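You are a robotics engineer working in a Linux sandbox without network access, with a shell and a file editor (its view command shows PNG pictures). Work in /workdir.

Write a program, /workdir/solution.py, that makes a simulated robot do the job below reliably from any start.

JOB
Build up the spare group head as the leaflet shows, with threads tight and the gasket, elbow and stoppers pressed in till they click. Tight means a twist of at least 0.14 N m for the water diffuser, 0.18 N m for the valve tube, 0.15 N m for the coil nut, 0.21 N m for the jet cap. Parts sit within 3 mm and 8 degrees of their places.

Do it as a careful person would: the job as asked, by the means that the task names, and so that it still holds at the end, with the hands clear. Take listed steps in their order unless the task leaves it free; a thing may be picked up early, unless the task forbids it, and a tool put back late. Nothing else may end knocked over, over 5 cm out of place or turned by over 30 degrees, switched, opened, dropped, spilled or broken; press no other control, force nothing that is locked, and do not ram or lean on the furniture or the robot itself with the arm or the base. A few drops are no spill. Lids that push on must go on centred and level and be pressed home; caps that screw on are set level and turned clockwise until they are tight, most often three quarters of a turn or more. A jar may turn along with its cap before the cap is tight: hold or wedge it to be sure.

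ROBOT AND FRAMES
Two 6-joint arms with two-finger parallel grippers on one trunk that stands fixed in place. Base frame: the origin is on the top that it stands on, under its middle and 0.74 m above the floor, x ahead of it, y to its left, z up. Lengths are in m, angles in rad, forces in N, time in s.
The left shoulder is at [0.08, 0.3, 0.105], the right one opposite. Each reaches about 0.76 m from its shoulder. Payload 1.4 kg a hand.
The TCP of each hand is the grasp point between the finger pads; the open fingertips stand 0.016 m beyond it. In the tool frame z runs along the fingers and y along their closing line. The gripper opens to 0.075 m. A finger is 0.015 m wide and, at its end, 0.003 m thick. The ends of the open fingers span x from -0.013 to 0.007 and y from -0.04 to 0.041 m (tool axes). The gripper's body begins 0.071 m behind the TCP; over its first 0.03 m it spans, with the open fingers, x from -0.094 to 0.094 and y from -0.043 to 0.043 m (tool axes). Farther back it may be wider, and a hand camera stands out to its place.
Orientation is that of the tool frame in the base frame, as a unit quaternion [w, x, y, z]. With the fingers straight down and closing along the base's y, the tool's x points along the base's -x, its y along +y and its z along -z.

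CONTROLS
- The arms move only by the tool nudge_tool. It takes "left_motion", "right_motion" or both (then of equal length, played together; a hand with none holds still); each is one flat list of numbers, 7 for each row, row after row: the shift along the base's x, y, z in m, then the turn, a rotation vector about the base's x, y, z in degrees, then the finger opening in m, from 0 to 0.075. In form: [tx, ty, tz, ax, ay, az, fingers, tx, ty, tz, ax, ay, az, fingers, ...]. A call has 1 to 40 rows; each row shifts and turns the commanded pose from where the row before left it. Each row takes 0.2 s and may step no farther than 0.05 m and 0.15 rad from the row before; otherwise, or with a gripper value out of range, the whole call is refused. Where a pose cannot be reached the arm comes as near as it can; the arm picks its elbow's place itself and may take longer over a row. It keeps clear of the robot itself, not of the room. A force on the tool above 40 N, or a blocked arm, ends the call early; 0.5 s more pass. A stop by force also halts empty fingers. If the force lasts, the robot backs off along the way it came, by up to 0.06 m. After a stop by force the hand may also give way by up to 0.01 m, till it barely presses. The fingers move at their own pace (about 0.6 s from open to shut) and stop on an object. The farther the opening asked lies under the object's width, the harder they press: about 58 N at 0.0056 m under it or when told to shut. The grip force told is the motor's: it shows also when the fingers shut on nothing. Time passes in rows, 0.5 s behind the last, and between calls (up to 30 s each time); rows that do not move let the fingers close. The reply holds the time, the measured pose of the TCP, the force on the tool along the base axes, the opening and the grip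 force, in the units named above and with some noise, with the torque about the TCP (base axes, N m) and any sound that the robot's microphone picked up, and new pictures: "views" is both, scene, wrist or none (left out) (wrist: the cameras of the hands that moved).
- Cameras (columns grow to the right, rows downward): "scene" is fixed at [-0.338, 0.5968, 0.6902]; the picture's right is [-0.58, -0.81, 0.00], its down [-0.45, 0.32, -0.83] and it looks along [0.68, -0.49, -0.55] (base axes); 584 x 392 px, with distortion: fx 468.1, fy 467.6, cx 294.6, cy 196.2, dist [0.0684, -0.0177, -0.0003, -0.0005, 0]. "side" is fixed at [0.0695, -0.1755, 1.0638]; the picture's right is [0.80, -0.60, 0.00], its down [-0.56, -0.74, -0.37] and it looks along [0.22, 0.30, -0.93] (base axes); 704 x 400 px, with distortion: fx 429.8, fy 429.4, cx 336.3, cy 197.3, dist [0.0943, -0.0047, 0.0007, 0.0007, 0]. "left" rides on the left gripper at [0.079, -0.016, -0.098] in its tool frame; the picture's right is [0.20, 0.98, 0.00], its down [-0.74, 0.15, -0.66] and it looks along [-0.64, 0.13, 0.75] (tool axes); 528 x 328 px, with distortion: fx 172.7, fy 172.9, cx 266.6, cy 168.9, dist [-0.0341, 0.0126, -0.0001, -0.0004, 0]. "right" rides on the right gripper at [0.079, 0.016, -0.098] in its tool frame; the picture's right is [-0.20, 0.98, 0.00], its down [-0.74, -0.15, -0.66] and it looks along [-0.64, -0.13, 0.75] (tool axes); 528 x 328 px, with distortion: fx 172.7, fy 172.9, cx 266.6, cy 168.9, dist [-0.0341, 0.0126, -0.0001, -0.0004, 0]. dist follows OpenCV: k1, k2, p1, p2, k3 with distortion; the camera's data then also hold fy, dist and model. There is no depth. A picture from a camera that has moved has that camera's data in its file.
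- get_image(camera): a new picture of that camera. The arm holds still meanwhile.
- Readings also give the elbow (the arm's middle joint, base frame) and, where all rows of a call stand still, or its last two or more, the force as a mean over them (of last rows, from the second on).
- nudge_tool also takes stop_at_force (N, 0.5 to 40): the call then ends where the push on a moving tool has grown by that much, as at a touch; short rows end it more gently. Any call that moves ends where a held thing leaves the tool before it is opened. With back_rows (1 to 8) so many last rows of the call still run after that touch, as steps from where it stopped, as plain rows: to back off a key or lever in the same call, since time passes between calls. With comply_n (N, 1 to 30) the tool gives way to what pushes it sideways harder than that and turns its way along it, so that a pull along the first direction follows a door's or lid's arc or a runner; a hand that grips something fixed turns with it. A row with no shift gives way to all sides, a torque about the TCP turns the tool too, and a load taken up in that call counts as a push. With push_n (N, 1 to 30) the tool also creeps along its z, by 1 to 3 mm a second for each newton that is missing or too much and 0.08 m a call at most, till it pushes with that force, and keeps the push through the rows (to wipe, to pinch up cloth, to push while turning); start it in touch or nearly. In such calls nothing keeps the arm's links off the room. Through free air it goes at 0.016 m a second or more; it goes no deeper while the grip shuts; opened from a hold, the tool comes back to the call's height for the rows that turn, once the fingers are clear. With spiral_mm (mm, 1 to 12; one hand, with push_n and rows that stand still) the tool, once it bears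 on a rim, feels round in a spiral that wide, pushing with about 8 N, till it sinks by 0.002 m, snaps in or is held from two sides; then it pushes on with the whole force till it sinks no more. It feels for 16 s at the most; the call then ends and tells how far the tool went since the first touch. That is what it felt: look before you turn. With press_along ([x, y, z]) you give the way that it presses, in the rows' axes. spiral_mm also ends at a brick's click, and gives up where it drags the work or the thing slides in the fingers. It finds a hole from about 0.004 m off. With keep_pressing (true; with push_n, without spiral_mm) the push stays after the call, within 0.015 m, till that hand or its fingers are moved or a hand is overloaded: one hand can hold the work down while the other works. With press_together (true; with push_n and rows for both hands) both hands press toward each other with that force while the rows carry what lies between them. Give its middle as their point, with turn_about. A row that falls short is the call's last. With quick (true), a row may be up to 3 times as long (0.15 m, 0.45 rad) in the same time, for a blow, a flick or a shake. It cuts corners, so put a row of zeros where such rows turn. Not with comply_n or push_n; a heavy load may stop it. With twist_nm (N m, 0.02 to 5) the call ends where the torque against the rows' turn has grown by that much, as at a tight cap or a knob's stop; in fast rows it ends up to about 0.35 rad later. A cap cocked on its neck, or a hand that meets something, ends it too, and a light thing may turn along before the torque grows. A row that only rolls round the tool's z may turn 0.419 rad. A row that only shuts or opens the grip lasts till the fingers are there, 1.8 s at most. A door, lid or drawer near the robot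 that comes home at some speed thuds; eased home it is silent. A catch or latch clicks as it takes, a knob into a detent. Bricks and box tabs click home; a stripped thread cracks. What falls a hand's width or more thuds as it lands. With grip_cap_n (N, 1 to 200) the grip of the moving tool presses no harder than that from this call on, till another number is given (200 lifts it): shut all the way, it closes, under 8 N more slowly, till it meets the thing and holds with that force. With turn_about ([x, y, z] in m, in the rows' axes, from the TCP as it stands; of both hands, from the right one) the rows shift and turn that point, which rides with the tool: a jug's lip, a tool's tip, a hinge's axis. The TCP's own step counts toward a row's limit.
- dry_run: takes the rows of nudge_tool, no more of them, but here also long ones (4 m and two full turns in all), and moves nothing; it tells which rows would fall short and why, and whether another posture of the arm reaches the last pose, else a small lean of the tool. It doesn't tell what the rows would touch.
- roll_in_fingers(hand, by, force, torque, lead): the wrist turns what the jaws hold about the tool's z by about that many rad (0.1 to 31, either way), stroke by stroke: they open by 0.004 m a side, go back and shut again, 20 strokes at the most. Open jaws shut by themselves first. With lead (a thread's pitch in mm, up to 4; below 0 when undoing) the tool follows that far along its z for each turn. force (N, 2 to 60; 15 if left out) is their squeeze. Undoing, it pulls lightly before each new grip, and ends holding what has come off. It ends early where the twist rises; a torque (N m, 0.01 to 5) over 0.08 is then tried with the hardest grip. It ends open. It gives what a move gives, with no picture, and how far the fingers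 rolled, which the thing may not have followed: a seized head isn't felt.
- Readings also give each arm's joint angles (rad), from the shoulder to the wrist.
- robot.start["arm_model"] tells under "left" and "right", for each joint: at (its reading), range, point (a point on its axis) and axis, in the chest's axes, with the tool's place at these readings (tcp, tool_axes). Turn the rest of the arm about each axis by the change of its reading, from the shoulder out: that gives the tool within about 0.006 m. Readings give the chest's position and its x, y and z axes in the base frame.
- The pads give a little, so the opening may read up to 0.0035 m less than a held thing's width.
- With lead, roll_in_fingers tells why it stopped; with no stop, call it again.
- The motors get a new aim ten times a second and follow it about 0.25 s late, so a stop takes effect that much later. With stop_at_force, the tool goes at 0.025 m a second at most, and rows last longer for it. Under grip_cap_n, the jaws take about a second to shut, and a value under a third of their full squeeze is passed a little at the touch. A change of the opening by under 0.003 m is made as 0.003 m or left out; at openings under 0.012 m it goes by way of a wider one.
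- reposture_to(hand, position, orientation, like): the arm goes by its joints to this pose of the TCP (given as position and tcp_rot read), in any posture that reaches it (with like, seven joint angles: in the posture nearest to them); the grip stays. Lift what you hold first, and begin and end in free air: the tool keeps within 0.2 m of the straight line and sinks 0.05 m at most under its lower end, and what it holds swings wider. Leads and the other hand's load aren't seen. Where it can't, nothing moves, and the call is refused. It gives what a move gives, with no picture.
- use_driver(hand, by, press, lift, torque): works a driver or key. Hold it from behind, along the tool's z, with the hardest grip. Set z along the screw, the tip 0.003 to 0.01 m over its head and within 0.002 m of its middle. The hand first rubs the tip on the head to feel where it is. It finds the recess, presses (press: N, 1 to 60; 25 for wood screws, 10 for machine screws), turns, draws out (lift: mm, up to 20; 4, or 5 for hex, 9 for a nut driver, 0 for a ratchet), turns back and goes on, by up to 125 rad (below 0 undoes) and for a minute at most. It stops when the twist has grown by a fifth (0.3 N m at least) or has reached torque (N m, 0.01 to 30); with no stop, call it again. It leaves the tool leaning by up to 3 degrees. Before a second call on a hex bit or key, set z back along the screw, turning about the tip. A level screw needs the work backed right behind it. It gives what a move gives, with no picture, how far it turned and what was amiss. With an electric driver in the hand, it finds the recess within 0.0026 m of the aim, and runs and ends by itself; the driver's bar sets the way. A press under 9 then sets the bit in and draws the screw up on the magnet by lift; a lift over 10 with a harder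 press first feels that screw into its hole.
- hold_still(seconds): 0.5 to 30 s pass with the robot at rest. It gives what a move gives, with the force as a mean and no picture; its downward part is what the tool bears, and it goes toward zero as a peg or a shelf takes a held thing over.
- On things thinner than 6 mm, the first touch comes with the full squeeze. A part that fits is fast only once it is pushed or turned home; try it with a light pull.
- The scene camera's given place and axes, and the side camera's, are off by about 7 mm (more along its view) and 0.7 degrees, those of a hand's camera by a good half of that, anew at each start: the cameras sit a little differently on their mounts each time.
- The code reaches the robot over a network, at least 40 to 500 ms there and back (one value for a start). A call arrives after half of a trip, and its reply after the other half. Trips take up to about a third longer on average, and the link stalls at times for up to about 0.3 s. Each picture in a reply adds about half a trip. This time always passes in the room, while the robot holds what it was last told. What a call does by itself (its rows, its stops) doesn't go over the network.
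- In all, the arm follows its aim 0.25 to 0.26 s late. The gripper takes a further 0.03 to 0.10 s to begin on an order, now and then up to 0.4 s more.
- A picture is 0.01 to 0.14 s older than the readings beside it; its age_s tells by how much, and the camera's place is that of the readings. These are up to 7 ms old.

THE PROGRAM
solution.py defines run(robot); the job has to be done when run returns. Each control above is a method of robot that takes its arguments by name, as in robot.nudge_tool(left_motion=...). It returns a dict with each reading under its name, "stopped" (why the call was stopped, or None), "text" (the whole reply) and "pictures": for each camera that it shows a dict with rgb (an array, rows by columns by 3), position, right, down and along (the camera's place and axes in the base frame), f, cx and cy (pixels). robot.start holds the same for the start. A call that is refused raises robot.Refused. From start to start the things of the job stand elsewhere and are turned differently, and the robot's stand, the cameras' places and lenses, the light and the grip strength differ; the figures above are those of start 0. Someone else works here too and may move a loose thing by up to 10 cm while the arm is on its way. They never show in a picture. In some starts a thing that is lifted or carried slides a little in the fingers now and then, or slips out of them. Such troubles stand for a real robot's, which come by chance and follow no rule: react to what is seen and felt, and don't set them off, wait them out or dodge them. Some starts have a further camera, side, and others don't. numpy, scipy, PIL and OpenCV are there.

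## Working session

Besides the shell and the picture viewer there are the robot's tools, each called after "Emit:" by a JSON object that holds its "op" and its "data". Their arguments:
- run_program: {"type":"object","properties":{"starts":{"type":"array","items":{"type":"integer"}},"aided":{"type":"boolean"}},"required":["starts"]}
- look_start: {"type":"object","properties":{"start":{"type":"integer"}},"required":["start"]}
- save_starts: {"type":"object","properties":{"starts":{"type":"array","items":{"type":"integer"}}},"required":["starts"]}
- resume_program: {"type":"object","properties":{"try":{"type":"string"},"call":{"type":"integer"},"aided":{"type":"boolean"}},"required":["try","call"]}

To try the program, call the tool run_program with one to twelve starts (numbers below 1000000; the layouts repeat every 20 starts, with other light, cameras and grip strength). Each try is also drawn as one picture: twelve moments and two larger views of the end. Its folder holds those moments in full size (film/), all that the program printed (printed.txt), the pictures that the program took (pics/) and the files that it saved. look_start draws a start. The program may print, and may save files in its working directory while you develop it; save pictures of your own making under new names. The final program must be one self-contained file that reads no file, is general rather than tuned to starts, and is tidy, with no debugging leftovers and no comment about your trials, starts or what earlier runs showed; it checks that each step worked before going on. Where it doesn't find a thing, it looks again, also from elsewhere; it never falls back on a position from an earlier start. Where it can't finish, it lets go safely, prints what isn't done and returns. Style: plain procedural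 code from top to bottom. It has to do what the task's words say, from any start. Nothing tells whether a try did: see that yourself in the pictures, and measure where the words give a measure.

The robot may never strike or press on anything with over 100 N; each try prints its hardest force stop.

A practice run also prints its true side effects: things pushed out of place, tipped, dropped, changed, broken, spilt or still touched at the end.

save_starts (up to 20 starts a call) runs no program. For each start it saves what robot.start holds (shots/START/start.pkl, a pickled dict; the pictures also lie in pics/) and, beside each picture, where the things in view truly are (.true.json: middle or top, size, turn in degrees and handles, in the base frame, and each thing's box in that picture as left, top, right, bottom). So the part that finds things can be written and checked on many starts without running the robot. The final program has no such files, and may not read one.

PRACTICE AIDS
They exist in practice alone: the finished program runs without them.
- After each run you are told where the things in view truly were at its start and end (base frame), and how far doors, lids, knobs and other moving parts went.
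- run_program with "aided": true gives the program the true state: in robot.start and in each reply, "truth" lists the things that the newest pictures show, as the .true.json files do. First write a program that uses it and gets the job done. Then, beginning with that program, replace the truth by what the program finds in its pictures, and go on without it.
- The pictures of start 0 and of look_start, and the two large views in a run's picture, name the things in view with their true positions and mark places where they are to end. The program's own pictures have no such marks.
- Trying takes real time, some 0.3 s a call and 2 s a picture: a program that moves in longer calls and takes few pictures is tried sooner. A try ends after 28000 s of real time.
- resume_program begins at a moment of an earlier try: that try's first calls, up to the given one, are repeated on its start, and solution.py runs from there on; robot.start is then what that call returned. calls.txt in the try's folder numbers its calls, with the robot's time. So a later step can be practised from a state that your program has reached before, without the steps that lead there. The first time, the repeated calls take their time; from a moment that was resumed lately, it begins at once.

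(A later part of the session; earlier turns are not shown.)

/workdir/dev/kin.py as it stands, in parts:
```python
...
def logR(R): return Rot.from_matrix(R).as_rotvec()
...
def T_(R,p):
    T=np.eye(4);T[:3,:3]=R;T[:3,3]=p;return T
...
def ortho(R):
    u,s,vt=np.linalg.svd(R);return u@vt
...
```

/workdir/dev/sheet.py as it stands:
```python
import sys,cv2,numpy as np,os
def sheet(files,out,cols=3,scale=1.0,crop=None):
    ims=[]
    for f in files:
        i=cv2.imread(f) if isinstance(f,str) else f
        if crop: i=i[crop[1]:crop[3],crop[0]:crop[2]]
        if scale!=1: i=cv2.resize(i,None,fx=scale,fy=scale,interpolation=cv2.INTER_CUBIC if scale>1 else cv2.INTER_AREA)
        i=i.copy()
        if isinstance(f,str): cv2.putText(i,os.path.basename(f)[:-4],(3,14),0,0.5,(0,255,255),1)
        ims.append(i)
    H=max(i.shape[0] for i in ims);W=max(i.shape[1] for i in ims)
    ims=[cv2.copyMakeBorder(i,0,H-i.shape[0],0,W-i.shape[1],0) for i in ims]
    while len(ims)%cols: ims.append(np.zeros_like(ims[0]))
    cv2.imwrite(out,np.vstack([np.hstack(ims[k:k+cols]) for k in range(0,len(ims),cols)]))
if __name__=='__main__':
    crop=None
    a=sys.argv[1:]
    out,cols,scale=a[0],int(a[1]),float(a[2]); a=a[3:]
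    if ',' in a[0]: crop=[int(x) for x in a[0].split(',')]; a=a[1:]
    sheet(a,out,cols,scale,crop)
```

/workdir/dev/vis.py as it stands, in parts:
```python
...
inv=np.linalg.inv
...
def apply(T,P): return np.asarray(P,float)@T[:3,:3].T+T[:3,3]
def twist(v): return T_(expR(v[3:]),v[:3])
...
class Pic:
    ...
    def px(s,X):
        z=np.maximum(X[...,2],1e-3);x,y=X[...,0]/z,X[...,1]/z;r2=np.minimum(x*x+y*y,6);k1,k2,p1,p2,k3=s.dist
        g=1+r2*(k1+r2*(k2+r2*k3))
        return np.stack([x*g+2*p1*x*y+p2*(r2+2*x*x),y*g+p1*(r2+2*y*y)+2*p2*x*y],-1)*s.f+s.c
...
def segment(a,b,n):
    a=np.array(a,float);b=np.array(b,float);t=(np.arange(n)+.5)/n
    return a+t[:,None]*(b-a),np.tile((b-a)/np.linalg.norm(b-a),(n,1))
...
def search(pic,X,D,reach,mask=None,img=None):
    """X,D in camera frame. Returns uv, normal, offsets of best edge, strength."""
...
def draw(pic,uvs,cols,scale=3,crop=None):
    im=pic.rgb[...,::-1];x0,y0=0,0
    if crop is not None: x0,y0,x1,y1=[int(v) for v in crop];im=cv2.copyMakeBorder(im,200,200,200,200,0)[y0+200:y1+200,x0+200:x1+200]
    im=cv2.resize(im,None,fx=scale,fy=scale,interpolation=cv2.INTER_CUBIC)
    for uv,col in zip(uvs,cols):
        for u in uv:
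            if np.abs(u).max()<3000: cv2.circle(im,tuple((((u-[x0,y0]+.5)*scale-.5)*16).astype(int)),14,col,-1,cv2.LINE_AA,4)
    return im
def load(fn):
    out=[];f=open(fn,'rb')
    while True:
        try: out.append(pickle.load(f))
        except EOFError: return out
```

View /tmp/a.png

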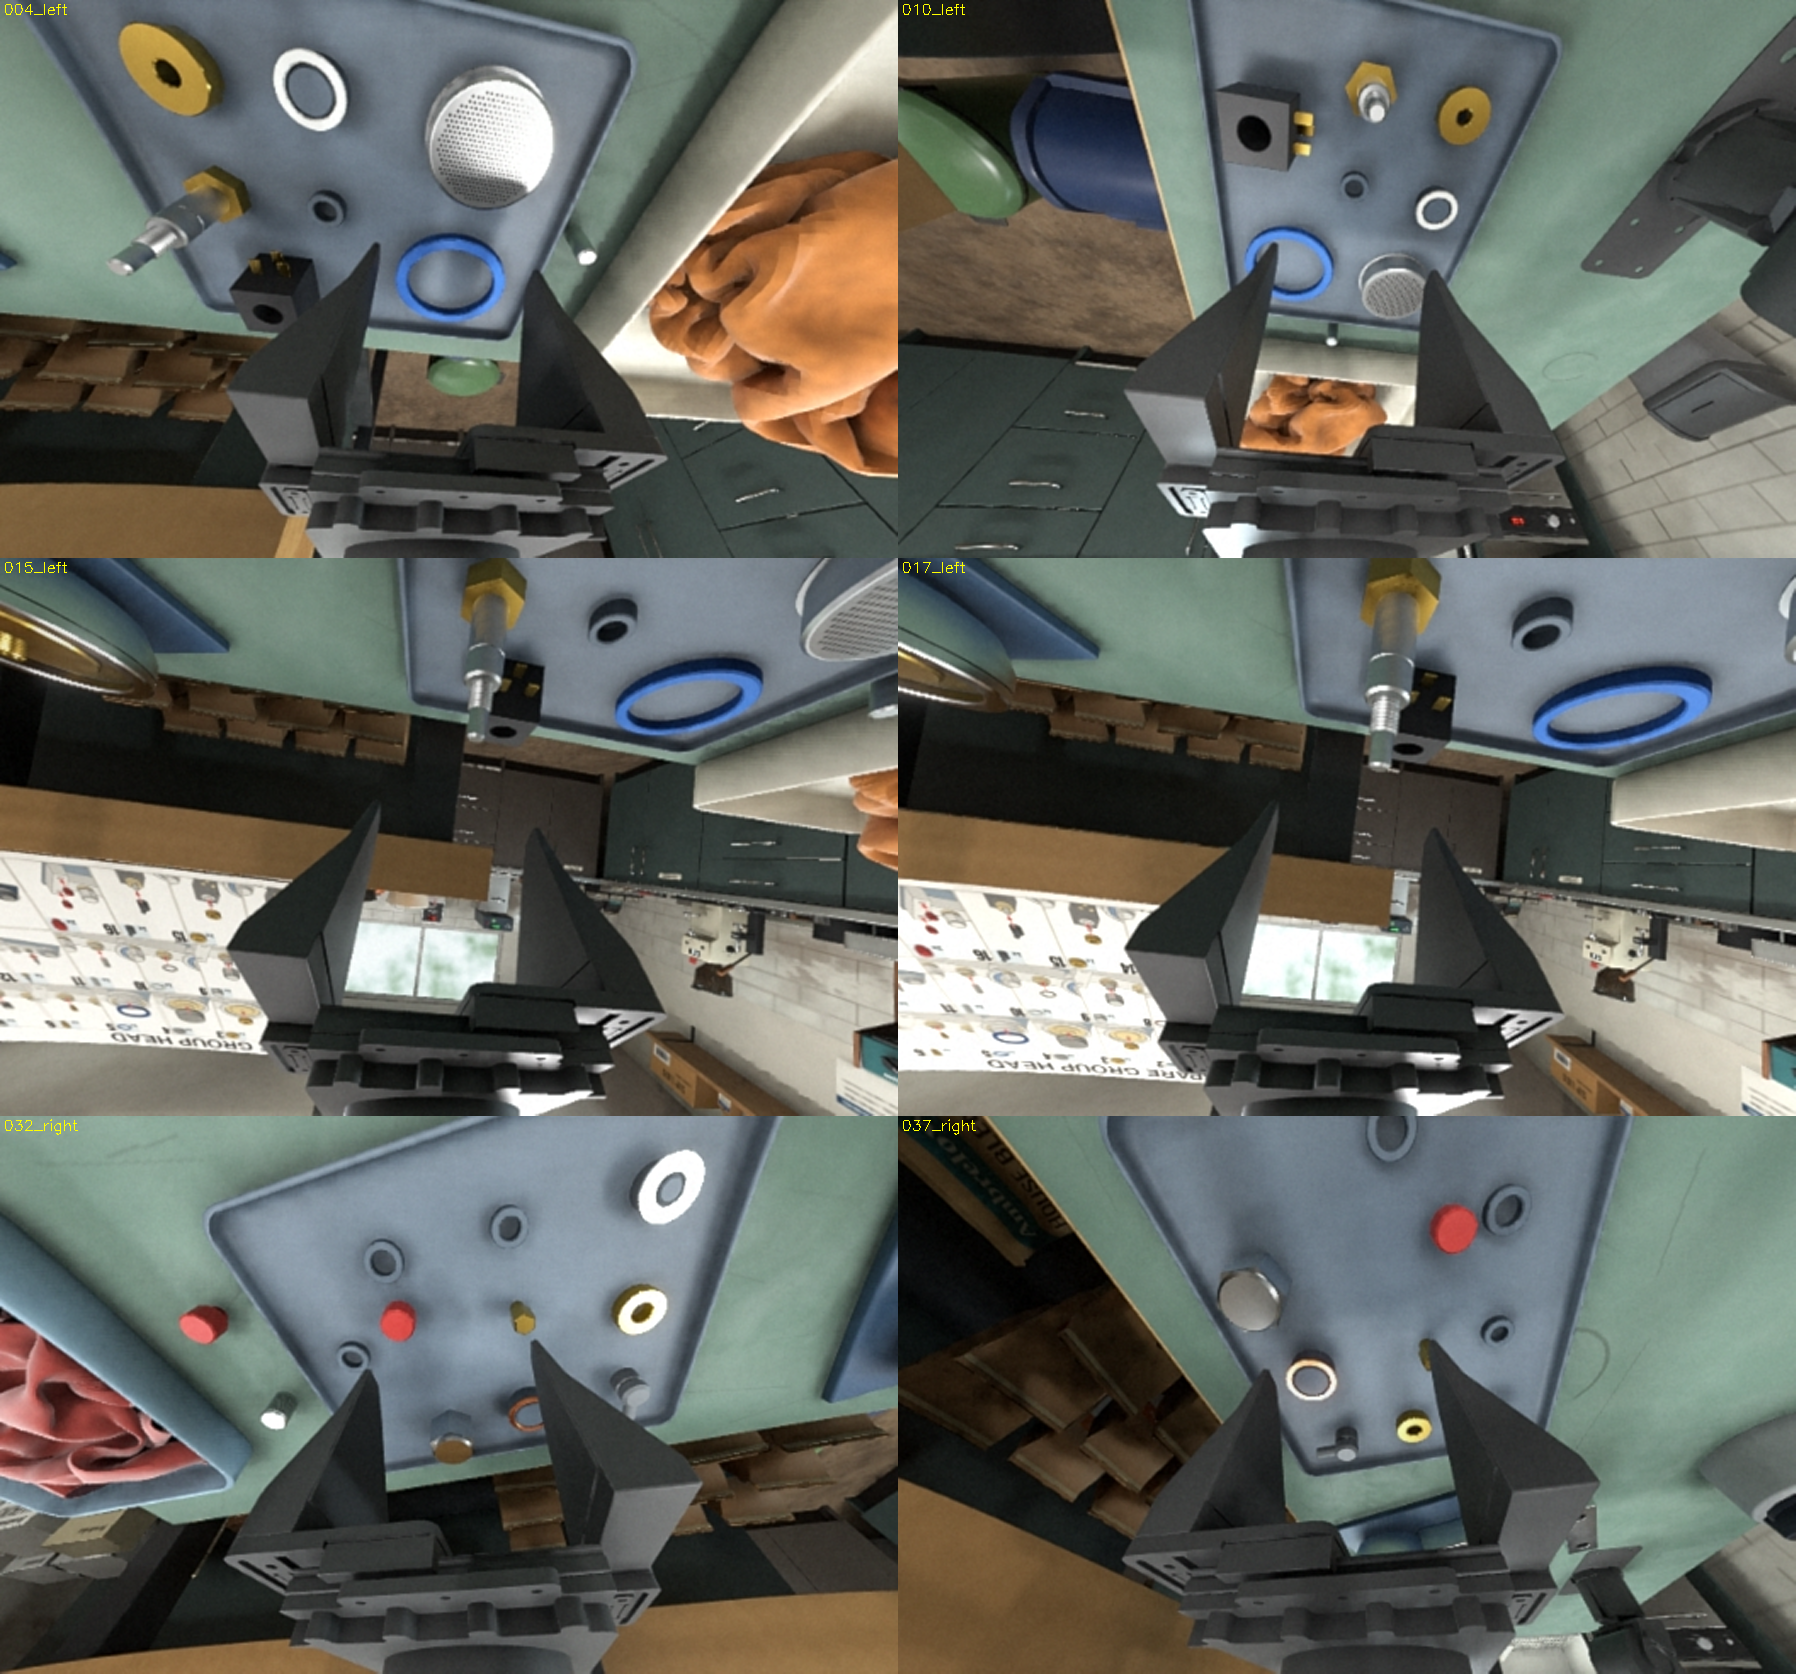

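View /tmp/b.png

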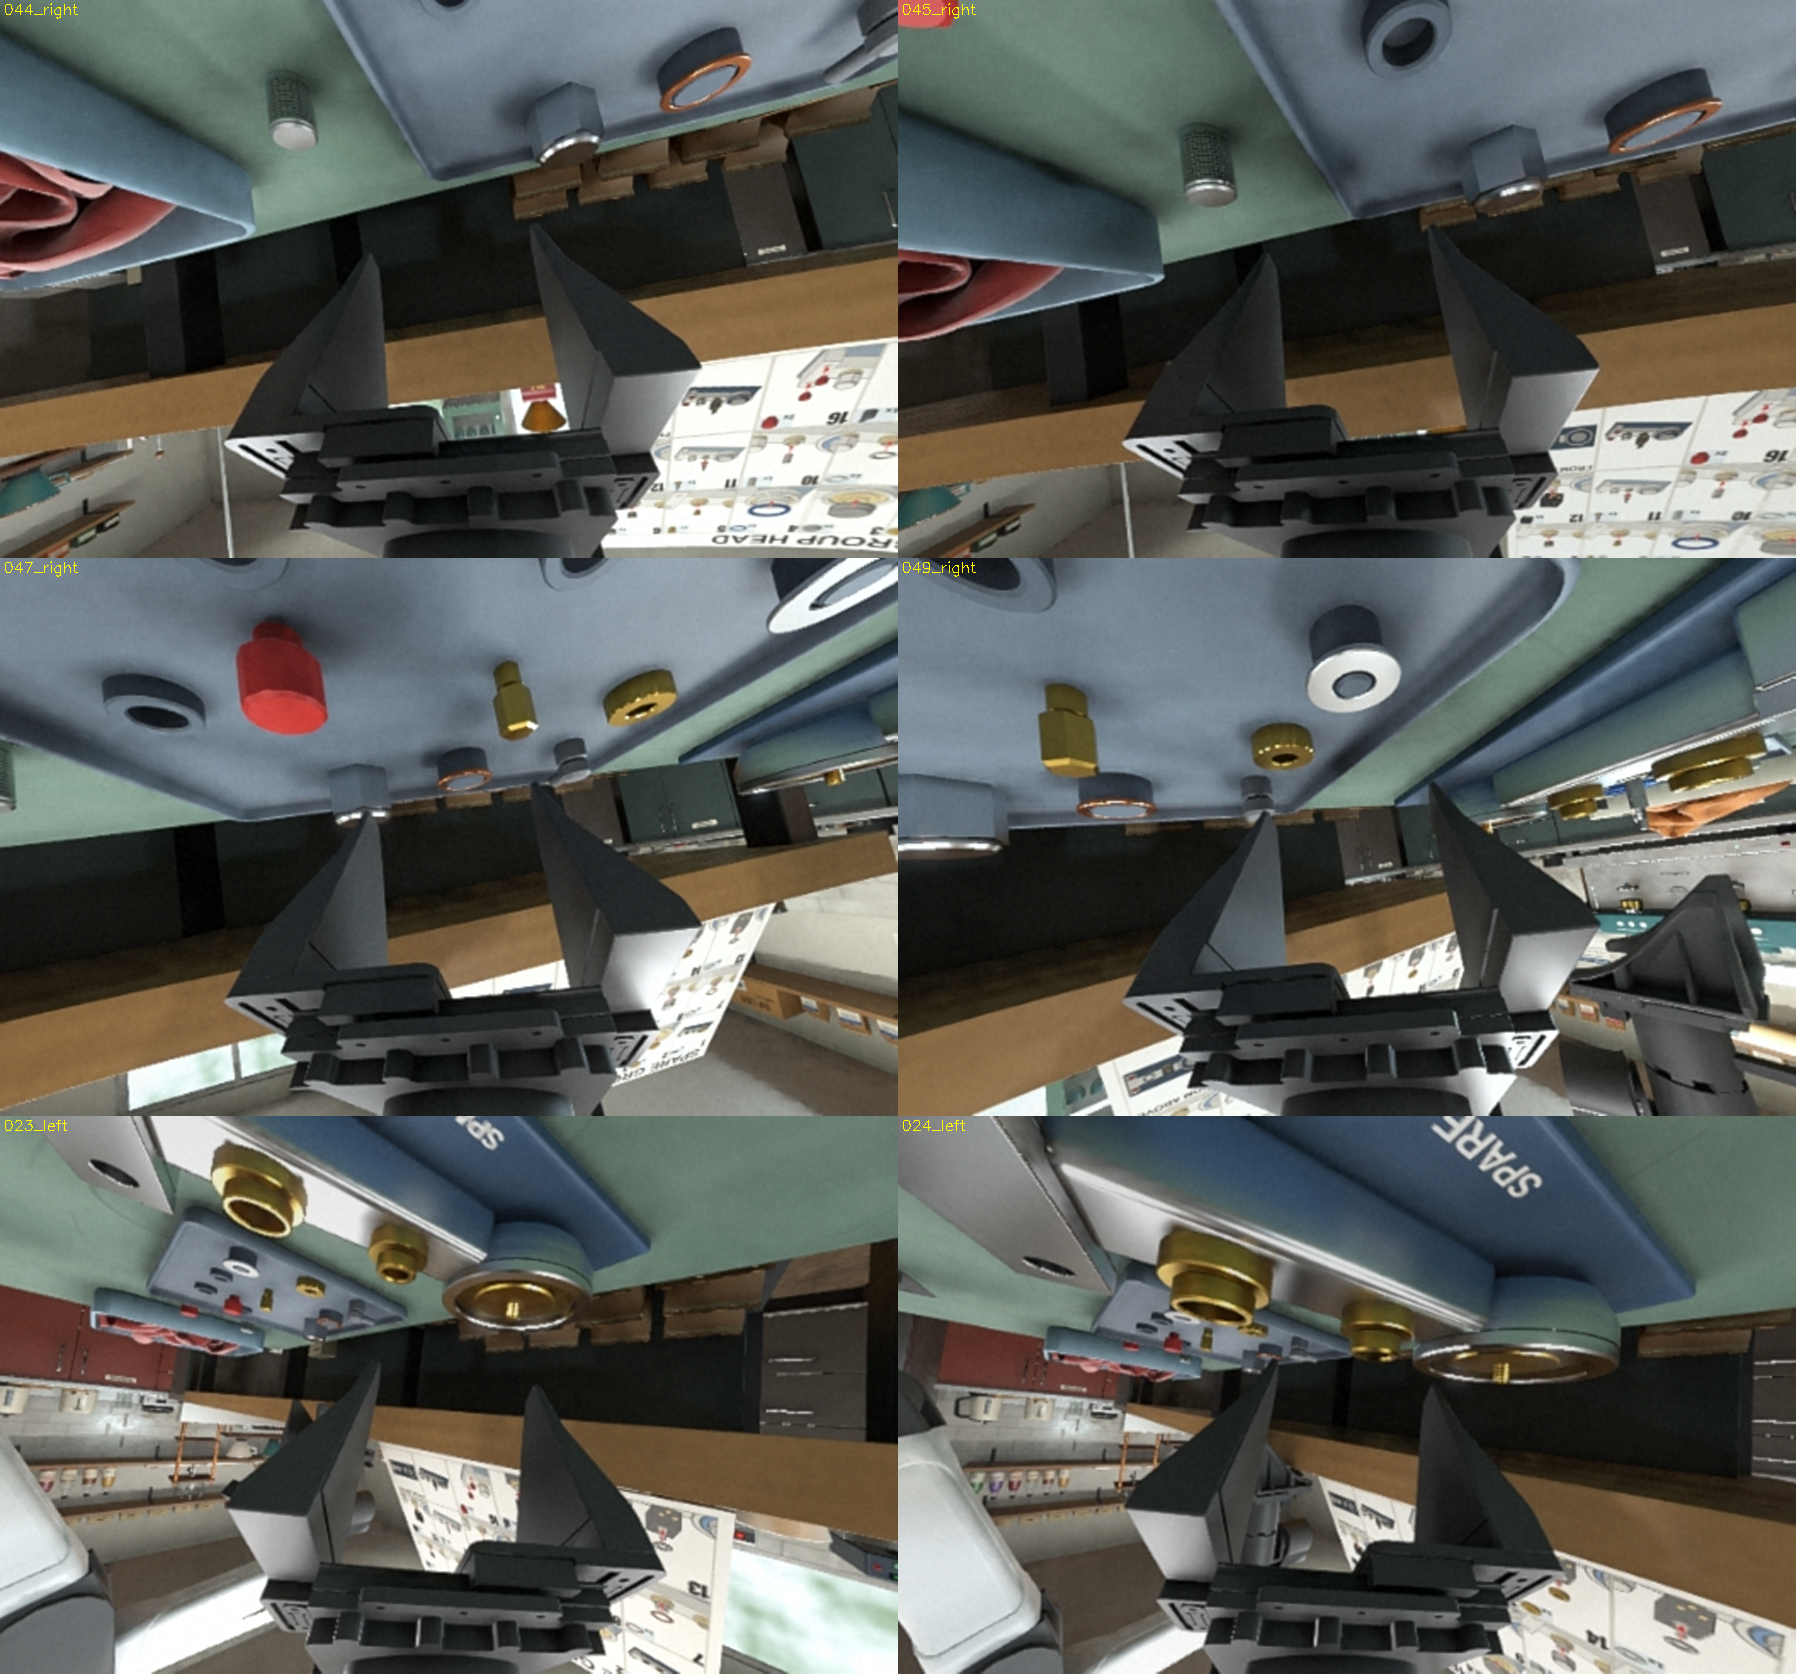

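```bash
cd /workdir; ls /tmp/*.pkl; cp /tmp/ba3.pkl dev/ba3.pkl; cat > /tmp/t.py <<'E'
import sys;sys.path.insert(0,'dev')
from vis import *
from sheet import sheet
ims=[]
for s in range(0,8):
    st=pickle.load(open(f'shots/{s}/start.pkl','rb'))
    p=Pic(st,'left'); print(s,(inv(p.tool)@p.T)[:3,3],np.degrees(logR((inv(p.tool)@p.T)[:3,:3])))
    im=p.rgb[120:328,110:420,::-1]
    im=(255*(im/255.)**0.6).astype('u1')
    ims.append(im)
sheet(ims,'/tmp/a.png',4,1.5)
L=pickle.load(open('runs/003_start0/log.pkl','rb'))
F=[Pic(r,h) for tag,h,c,r in L if tag=='fing']
ims=[(255*(p.rgb[120:328,110:420,::-1]/255.)**0.6).astype('u1') for p in F[:6]]
print([p.w for p in F])
sheet([ims[0],ims[2],ims[4],ims[5]],'/tmp/b.png',2,3)
print(pickle.load(open('dev/ba3.pkl','rb')))
E
python3 /tmp/t.py
```

```text
/tmp/ba1.pkl
/tmp/ba2.pkl
/tmp/ba3.pkl
0 [ 78.28 -15.6  -97.55] [-34.32 -27.97  74.71]
1 [ 78.21 -15.79 -97.72] [-34.5  -27.82  74.75]
2 [ 77.76 -16.5  -97.58] [-34.33 -27.87  74.63]
3 [ 78.05 -15.96 -97.71] [-34.37 -27.96  74.63]
4 [ 78.68 -15.5  -97.68] [-34.32 -28.04  74.7 ]
5 [ 78.94 -17.05 -97.65] [-34.41 -27.89  74.74]
6 [ 78.64 -17.14 -97.46] [-34.45 -27.9   74.7 ]
7 [ 77.65 -16.55 -95.9 ] [-34.39 -28.08  74.7 ]
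[75.0, 60.0, 45.0, 30.0, 15.0, 0.0, 75.0, 60.0, 45.0, 30.0, 15.0, 0.0]
({'pz': np.float64(6.743572326612756), 'bx': np.float64(-73.32339430263714), 'bz': np.float64(44.74230396789432), 'br': np.float64(45.812987067979876), 'bh': np.float64(37.30292764553002), 'k0': np.float64(96.15395361824925), 'k1': np.float64(122.37891960760155), 'ky': np.float64(48.55584958046513), 'kz': np.float64(41.39157920956544), 'hx': np.float64(109.33850470687868), 'hy': np.float64(32.549970743623625), 'hr': np.float64(5.546062001665641), 'fz': 40, 'az': np.float64(37.52558459024305), 'dz': np.float64(41.56278322560153), 'dr': np.float64(25.11699403985234), 'vx': np.float64(7.036228863720637), 'jx': np.float64(63.69434462425229), 'vz': np.float64(45.7319849903548), 'jz': np.float64(45.648321476739525), 'vr': np.float64(13.84456418551438), 'jr': np.float64(14.888830031637633), 'vz2': np.float64(53.19897407685545), 'jz2': np.float64(51.51772086397892), 'vr2': np.float64(8.349543578476426), 'jr2': np.float64(10.19560748625432), 'vh': np.float64(6.569512257448158), 'jh': np.float64(9.23245449686627), 'sz': np.float64(51.59121837684436), 'sr': np.float64(3.336804369863674)}, {'left': array([ 0.01,  0.01,  0.01, -0.02,  0.01, -0.03, -1.14, -1.92, -9.59, -0.  ,  0.  ,  0.  ]), 'right': array([-0.01, -0.01,  0.03, -0.02, -0.01,  0.03,  1.91,  6.4 , -1.8 ,  0.01,  0.  ,  0.  ])})
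```

View /tmp/a.png

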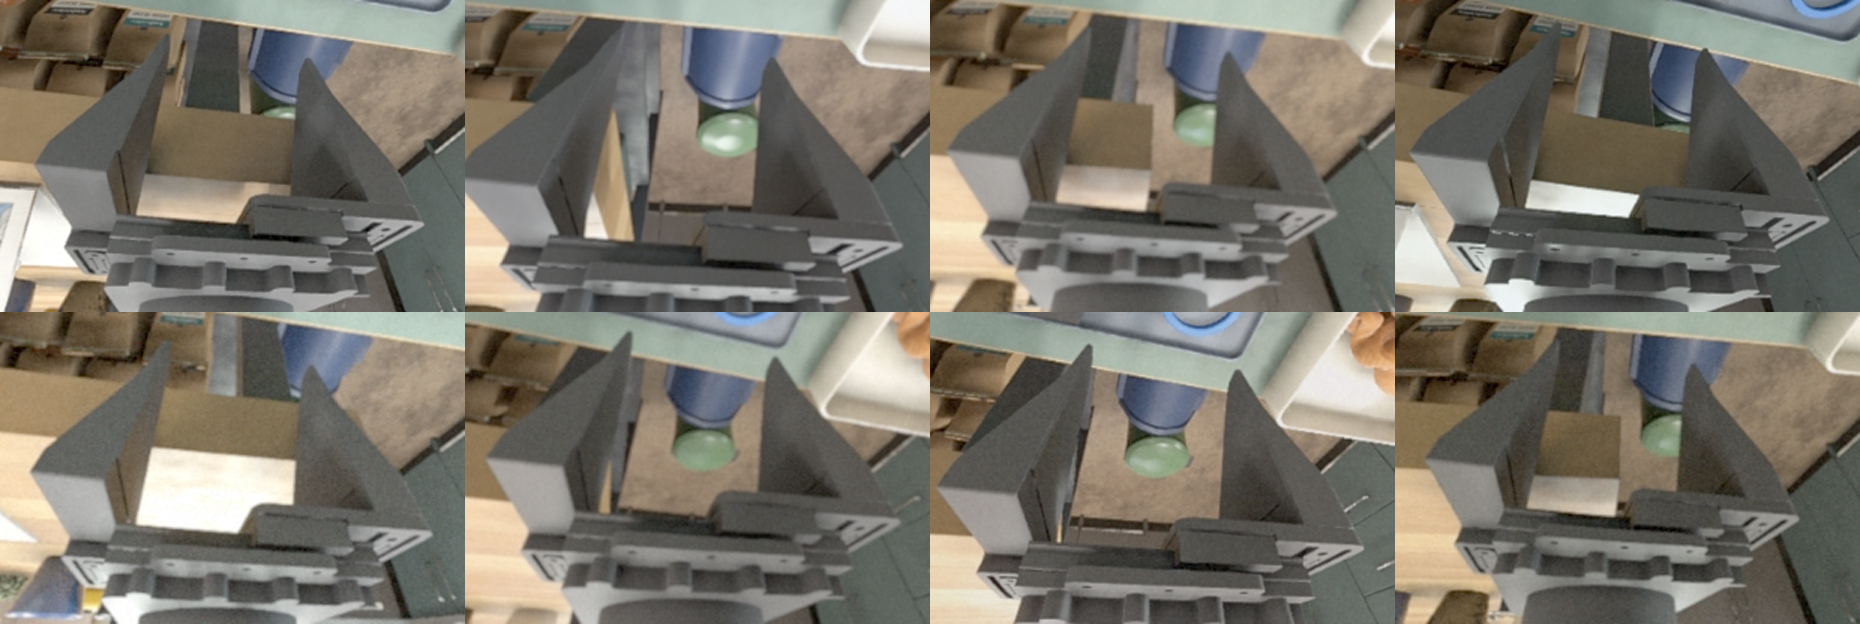

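View /tmp/b.png

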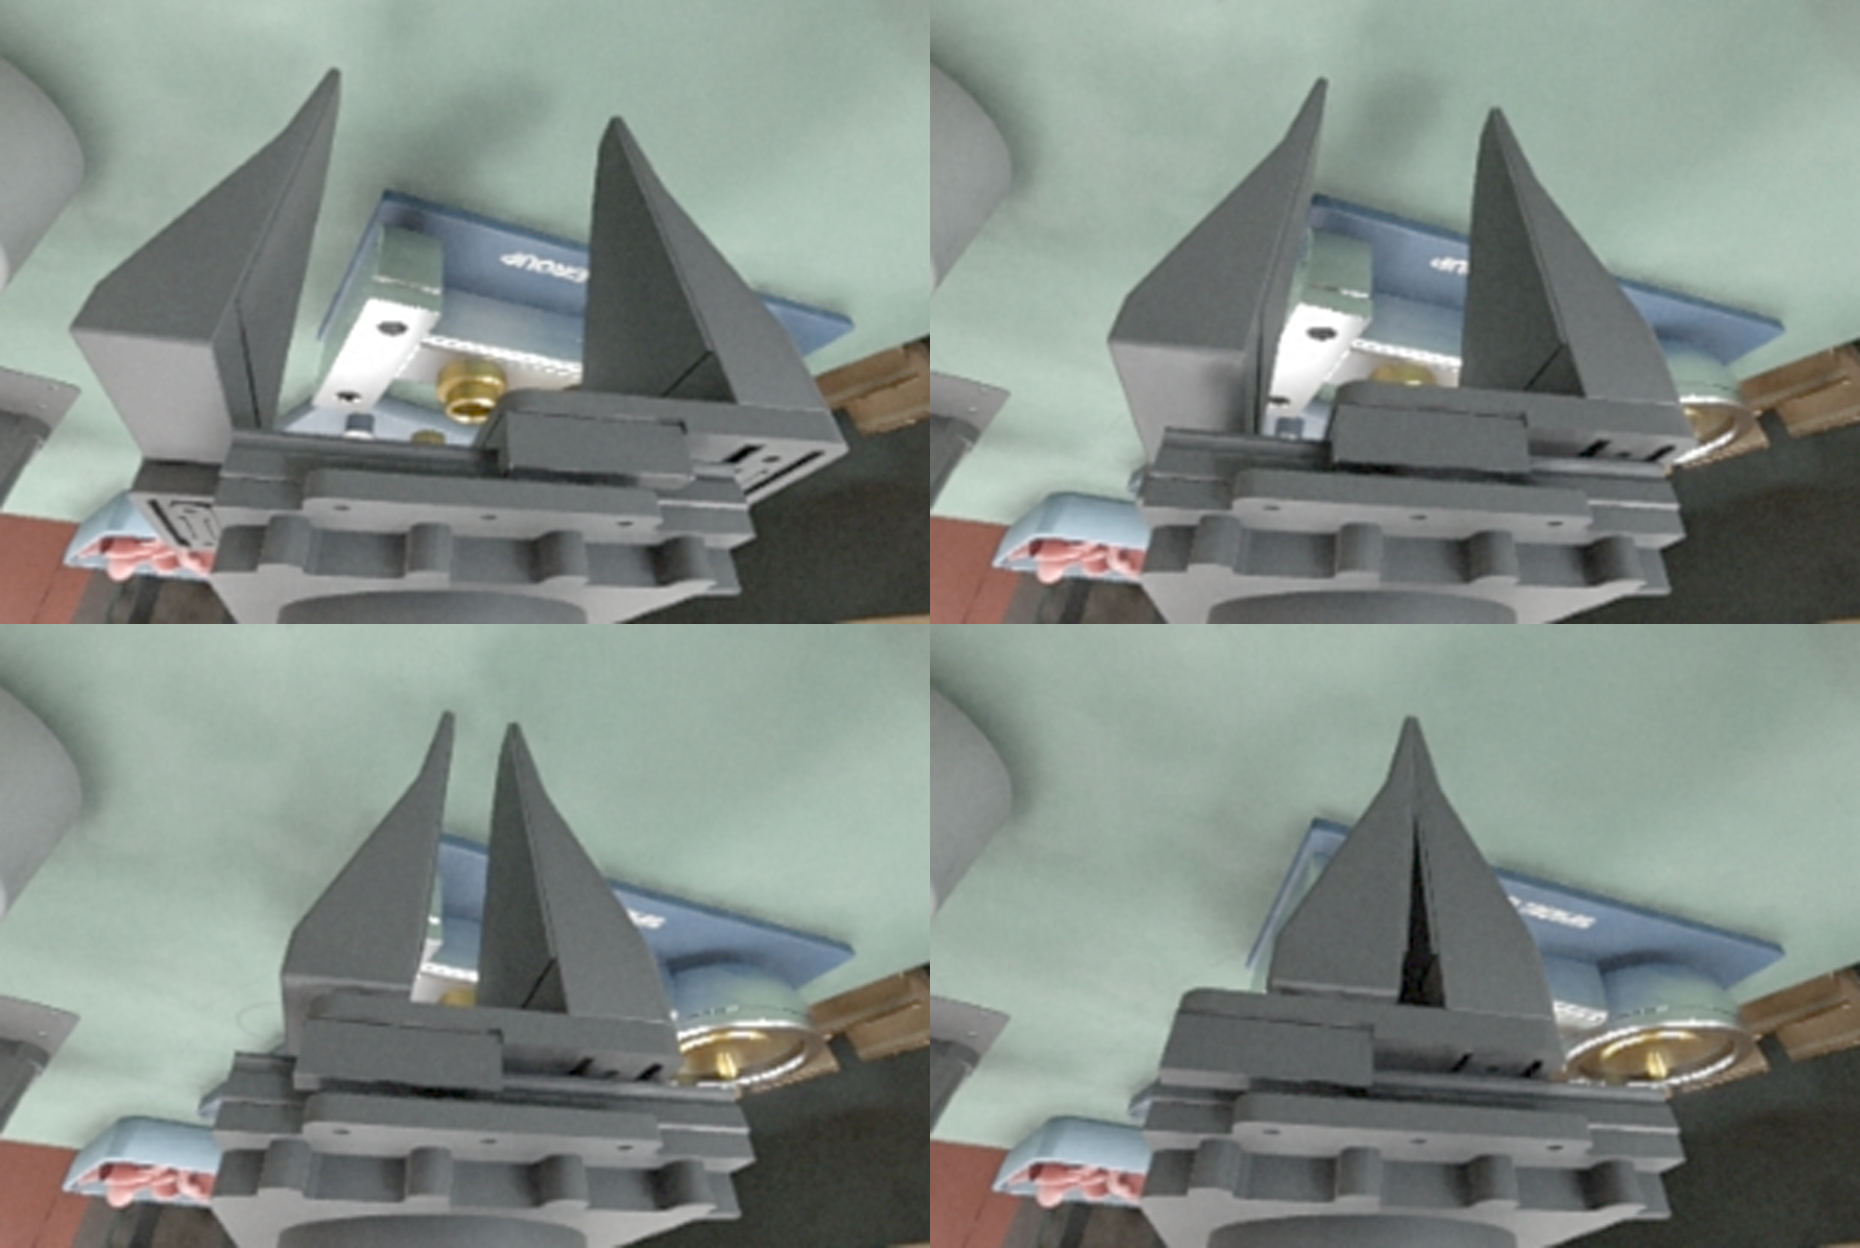

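```bash
cd /workdir; cat > dev/fing.py <<'E'
from vis import *
from sheet import sheet
from scipy.optimize import least_squares
L=pickle.load(open('../runs/003_start0/log.pkl','rb'))
F=[Pic(r,h) for tag,h,c,r in L if tag=='fing']
M0={h:np.mean([inv(p.tool)@p.T for p in F if p.h==h],0) for h in('left','right')}
for h in M0: M0[h][:3,:3]=ortho(M0[h][:3,:3]);print(h,M0[h][:3,3],np.round(M0[h][:3,:3],4).tolist())
par,X=pickle.load(open('ba3.pkl','rb'))
M=M0['left']@twist(X['left'][6:])
def u(a,ox=0,oy=0): return (np.array(a,float)-[ox,oy]+.5)/3-.5+[110,120]
pts={'At':(-1,(333,69),(446,712)),'A1':(-1,(284,132),(422,775)),'A2':(-1,(95,290),(297,929)),'A3':(-1,(72,326),(280,970)),'Ai':(-1,(340,100),(453,745)),'Aj':(-1,(236,300),None),
 'Bt':(1,(619,117),(515,722)),'B1':(1,(665,185),(551,794)),'B2':(1,(780,335),(643,936)),'Bi':(1,(598,150),(496,759)),'Bj':(1,(584,370),(480,990))}
for k,(s,a,b) in pts.items():
    if b is None: continue
    def res(P): return np.r_[F[0].px(apply(inv(M),P+[0,s*37.5,0]))-u(a),F[0].px(apply(inv(M),P+[0,s*7.5,0]))-u(b,0,624)]
    o=least_squares(res,np.zeros(3));print(k,o.x,o.fun)
E
cd dev; python3 fing.py
```

```text
left [ 79.15 -15.78 -97.62] [[0.2028, -0.7386, -0.6429], [0.9792, 0.1528, 0.1334], [-0.0003, -0.6566, 0.7542]]
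right [ 78.35  16.52 -98.06] [[-0.2029, -0.7386, -0.6428], [0.9792, -0.1533, -0.133], [-0.0003, -0.6564, 0.7544]]
At [ 7.07 -1.01 11.61] [-0.01  0.07  0.01 -0.07]
A1 [  9.06  -5.88 -17.42] [ 0.03 -0.23 -0.04  0.24]
A2 [  9.6  -23.18 -59.09] [ 0.13 -1.2  -0.14  1.25]
A3 [  6.96 -24.53 -64.25] [ 0.02 -0.2  -0.02  0.21]
Ai [1.61 2.08 5.48] [-0.08  0.52  0.08 -0.54]
Bt [8.34 2.65 9.96] [ 0.04 -0.27 -0.04  0.26]
B1 [  5.23  10.99 -12.55] [-0.05  0.31  0.04 -0.3 ]
B2 [  5.45  24.51 -50.9 ] [ 0.15 -1.51 -0.15  1.44]
Bi [-2.46 -0.12  6.94] [-0.02  0.14  0.02 -0.14]
Bj [-47.97   4.47 -36.41] [-0.08  0.88  0.08 -0.85]
```

```bash
cd /workdir; cat > dev/fing2.py <<'E'
from vis import *
from sheet import sheet
L=pickle.load(open('../runs/003_start0/log.pkl','rb'))
F=[(0,Pic(r,h)) for tag,h,c,r in L if tag=='fing']
F=[f for f in F if f[1].w>10]
for s in range(1,20):
    st=pickle.load(open(f'../shots/{s}/start.pkl','rb'));F+=[(s,Pic(st,h)) for h in('left','right')]
R0=ortho(np.array([[0.2028,-0.7386,-0.6429],[0.9792,0.153,0.1332],[0,-0.6565,0.7543]]))
Mir=np.diag([1.,-1,1])
M0={'left':T_(R0,[78.7,-16.15,-97.8]),'right':T_(Mir@R0@np.diag([-1,1,1]),[78.7,16.15,-97.8])}
V=np.array([[7.5,1.5,13],[7.5,6.5,-14],[7.5,23.5,-57],[2,0,13],[-2.5,0,7],[-45,3,-34],[7.5,0,13],[7.5,0,-50.]])
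def model(V,w,h):
    P=[];D=[]
    for side,segs in((-1,[(0,1,8),(1,2,22)]+([(4,5,14)] if w>70 else [])),(1,[(0,1,8),(1,2,22),(4,5,22)])):
        for a,b,n in segs:
            p,d=segment(V[a]+[0,w/2,0],V[b]+[0,w/2,0],n);s=[1,side*(1 if h=='left' else -1),1];P.append(p*s);D.append(d*s)
    return np.vstack(P),np.vstack(D)
keys=sorted({(s,p.h) for s,p in F});x={k:np.zeros(6) for k in keys};V0=V.copy()
sig=np.array([2.5,2.5,5,.005,.005,.005])
def fit1(k,x0,reaches):
    ps=[p for s,p in F if (s,p.h)==k];x=x0.copy()
    for reach in reaches:
        A=np.diag(1/sig**2);b=-A@x;sc=0
        for p in ps:
            P,D=model(V,p.w,p.h);T=inv(M0[p.h]@twist(x));uv,n,off,g,ok=search(p,apply(T,P),D@T[:3,:3].T,reach,img=p.gam)
            J=np.array([((p.px(apply(inv(M0[p.h]@twist(x+e)),P))-uv)*n).sum(1)/e.max() for e in np.diag([.01]*3+[1e-4]*3)]).T
            w=ok*np.minimum(g/30,1)/(1+(off/(reach*.25))**2)/.5**2;A+=J.T@(J*w[:,None]);b+=J.T@(w*off);sc+=w.sum()
        x+=np.linalg.solve(A,b)
    return x,sc
for s,p in F: p.gam=(255*(p.img/255)**.5).astype('f4')
import itertools
for k in keys:
    c=[fit1(k,np.array([a,b,c,0,0,0.]),[8,6,4,3,2,2]) for a,b,c in itertools.product((-4,4),(-4,4),(-7,7))]
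    x[k]=max(c,key=lambda t:t[1])[0]
for reach in [3,3,2,2,2,2,1.5,1.5,1.5,1.5]:
    n=24+6*len(keys);A=np.zeros((n,n));b=np.zeros(n);A[:24,:24]=np.eye(24)/3**2;b[:24]=-(V-V0).ravel()/3**2;res=[]
    for i,k in enumerate(keys):
        sl=slice(24+6*i,30+6*i);A[sl,sl]+=np.diag(1/sig**2);b[sl]-=x[k]/sig**2
    for s,p in F:
        k=(s,p.h);i=keys.index(k);P,D=model(V,p.w,p.h);T=inv(M0[p.h]@twist(x[k]));uv,nn,off,g,ok=search(p,apply(T,P),D@T[:3,:3].T,reach,img=p.gam)
        J=np.zeros((len(P),n));p.uv=uv
        J[:,24+6*i:30+6*i]=np.array([((p.px(apply(inv(M0[p.h]@twist(x[k]+e)),P))-uv)*nn).sum(1)/e.max() for e in np.diag([.01]*3+[1e-4]*3)]).T
        J[:,:24]=np.array([((p.px(apply(T,model(V+e.reshape(8,3),p.w,p.h)[0]))-uv)*nn).sum(1)/.01 for e in np.eye(24)*.01]).T
        w=ok*np.minimum(g/30,1)/(1+(off/(reach*.25))**2)/.5**2;A+=J.T@(J*w[:,None]);b+=J.T@(w*off);res+=list(off[ok])
    d=np.linalg.solve(A,b);V=V+d[:24].reshape(8,3)
    for i,k in enumerate(keys): x[k]+=d[24+6*i:30+6*i]
print(np.median(np.abs(res)));print(V[:6])
Xs=np.array([x[k] for k in keys]);Xs[:,3:]*=57.3;print(Xs[:8]);print(Xs.mean(0),Xs.std(0))
ims=[]
for s,p in F[:1]+F[4:6]+F[10:19]:
    p.rgb=p.gam.astype('u1');ims.append(draw(p,[p.uv],[(255,0,255)],1.6,(110,120,420,300)))
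sheet(ims,'/tmp/a.png',4)
pickle.dump((V,x),open('fing.pkl','wb'))
E
cd dev; time python3 fing2.py
```

```text
0.1411619782447815
[[  5.61   3.54  13.31]
 [  6.04   7.61 -10.98]
 [  6.07  26.05 -55.96]
 [  2.     0.    13.  ]
 [ -7.83  -0.51  11.9 ]
 [-47.83   2.01 -31.44]]
[[-1.9  -3.19 -5.42  0.24  0.02  0.11]
 [ 1.01  4.69  0.7   0.45  0.42 -0.18]
 [ 2.1  -3.57  6.05  0.19 -0.09  0.05]
 [ 0.09 -0.44 -0.7  -0.32  0.23  0.31]
 [ 3.61  0.28 -4.72  0.35  0.03 -0.07]
 [ 3.46  0.85  0.64  0.01 -0.02 -0.21]
 [-0.76  1.5   0.27 -0.07 -0.08 -0.05]
 [ 2.36  5.28 -7.98 -0.28  0.08  0.04]]
[ 0.59 -0.01 -1.12 -0.01  0.02 -0.  ] [2.39 2.43 3.26 0.26 0.13 0.19]
real	0m5.116s
user	0m7.263s
sys	0m0.268s
```

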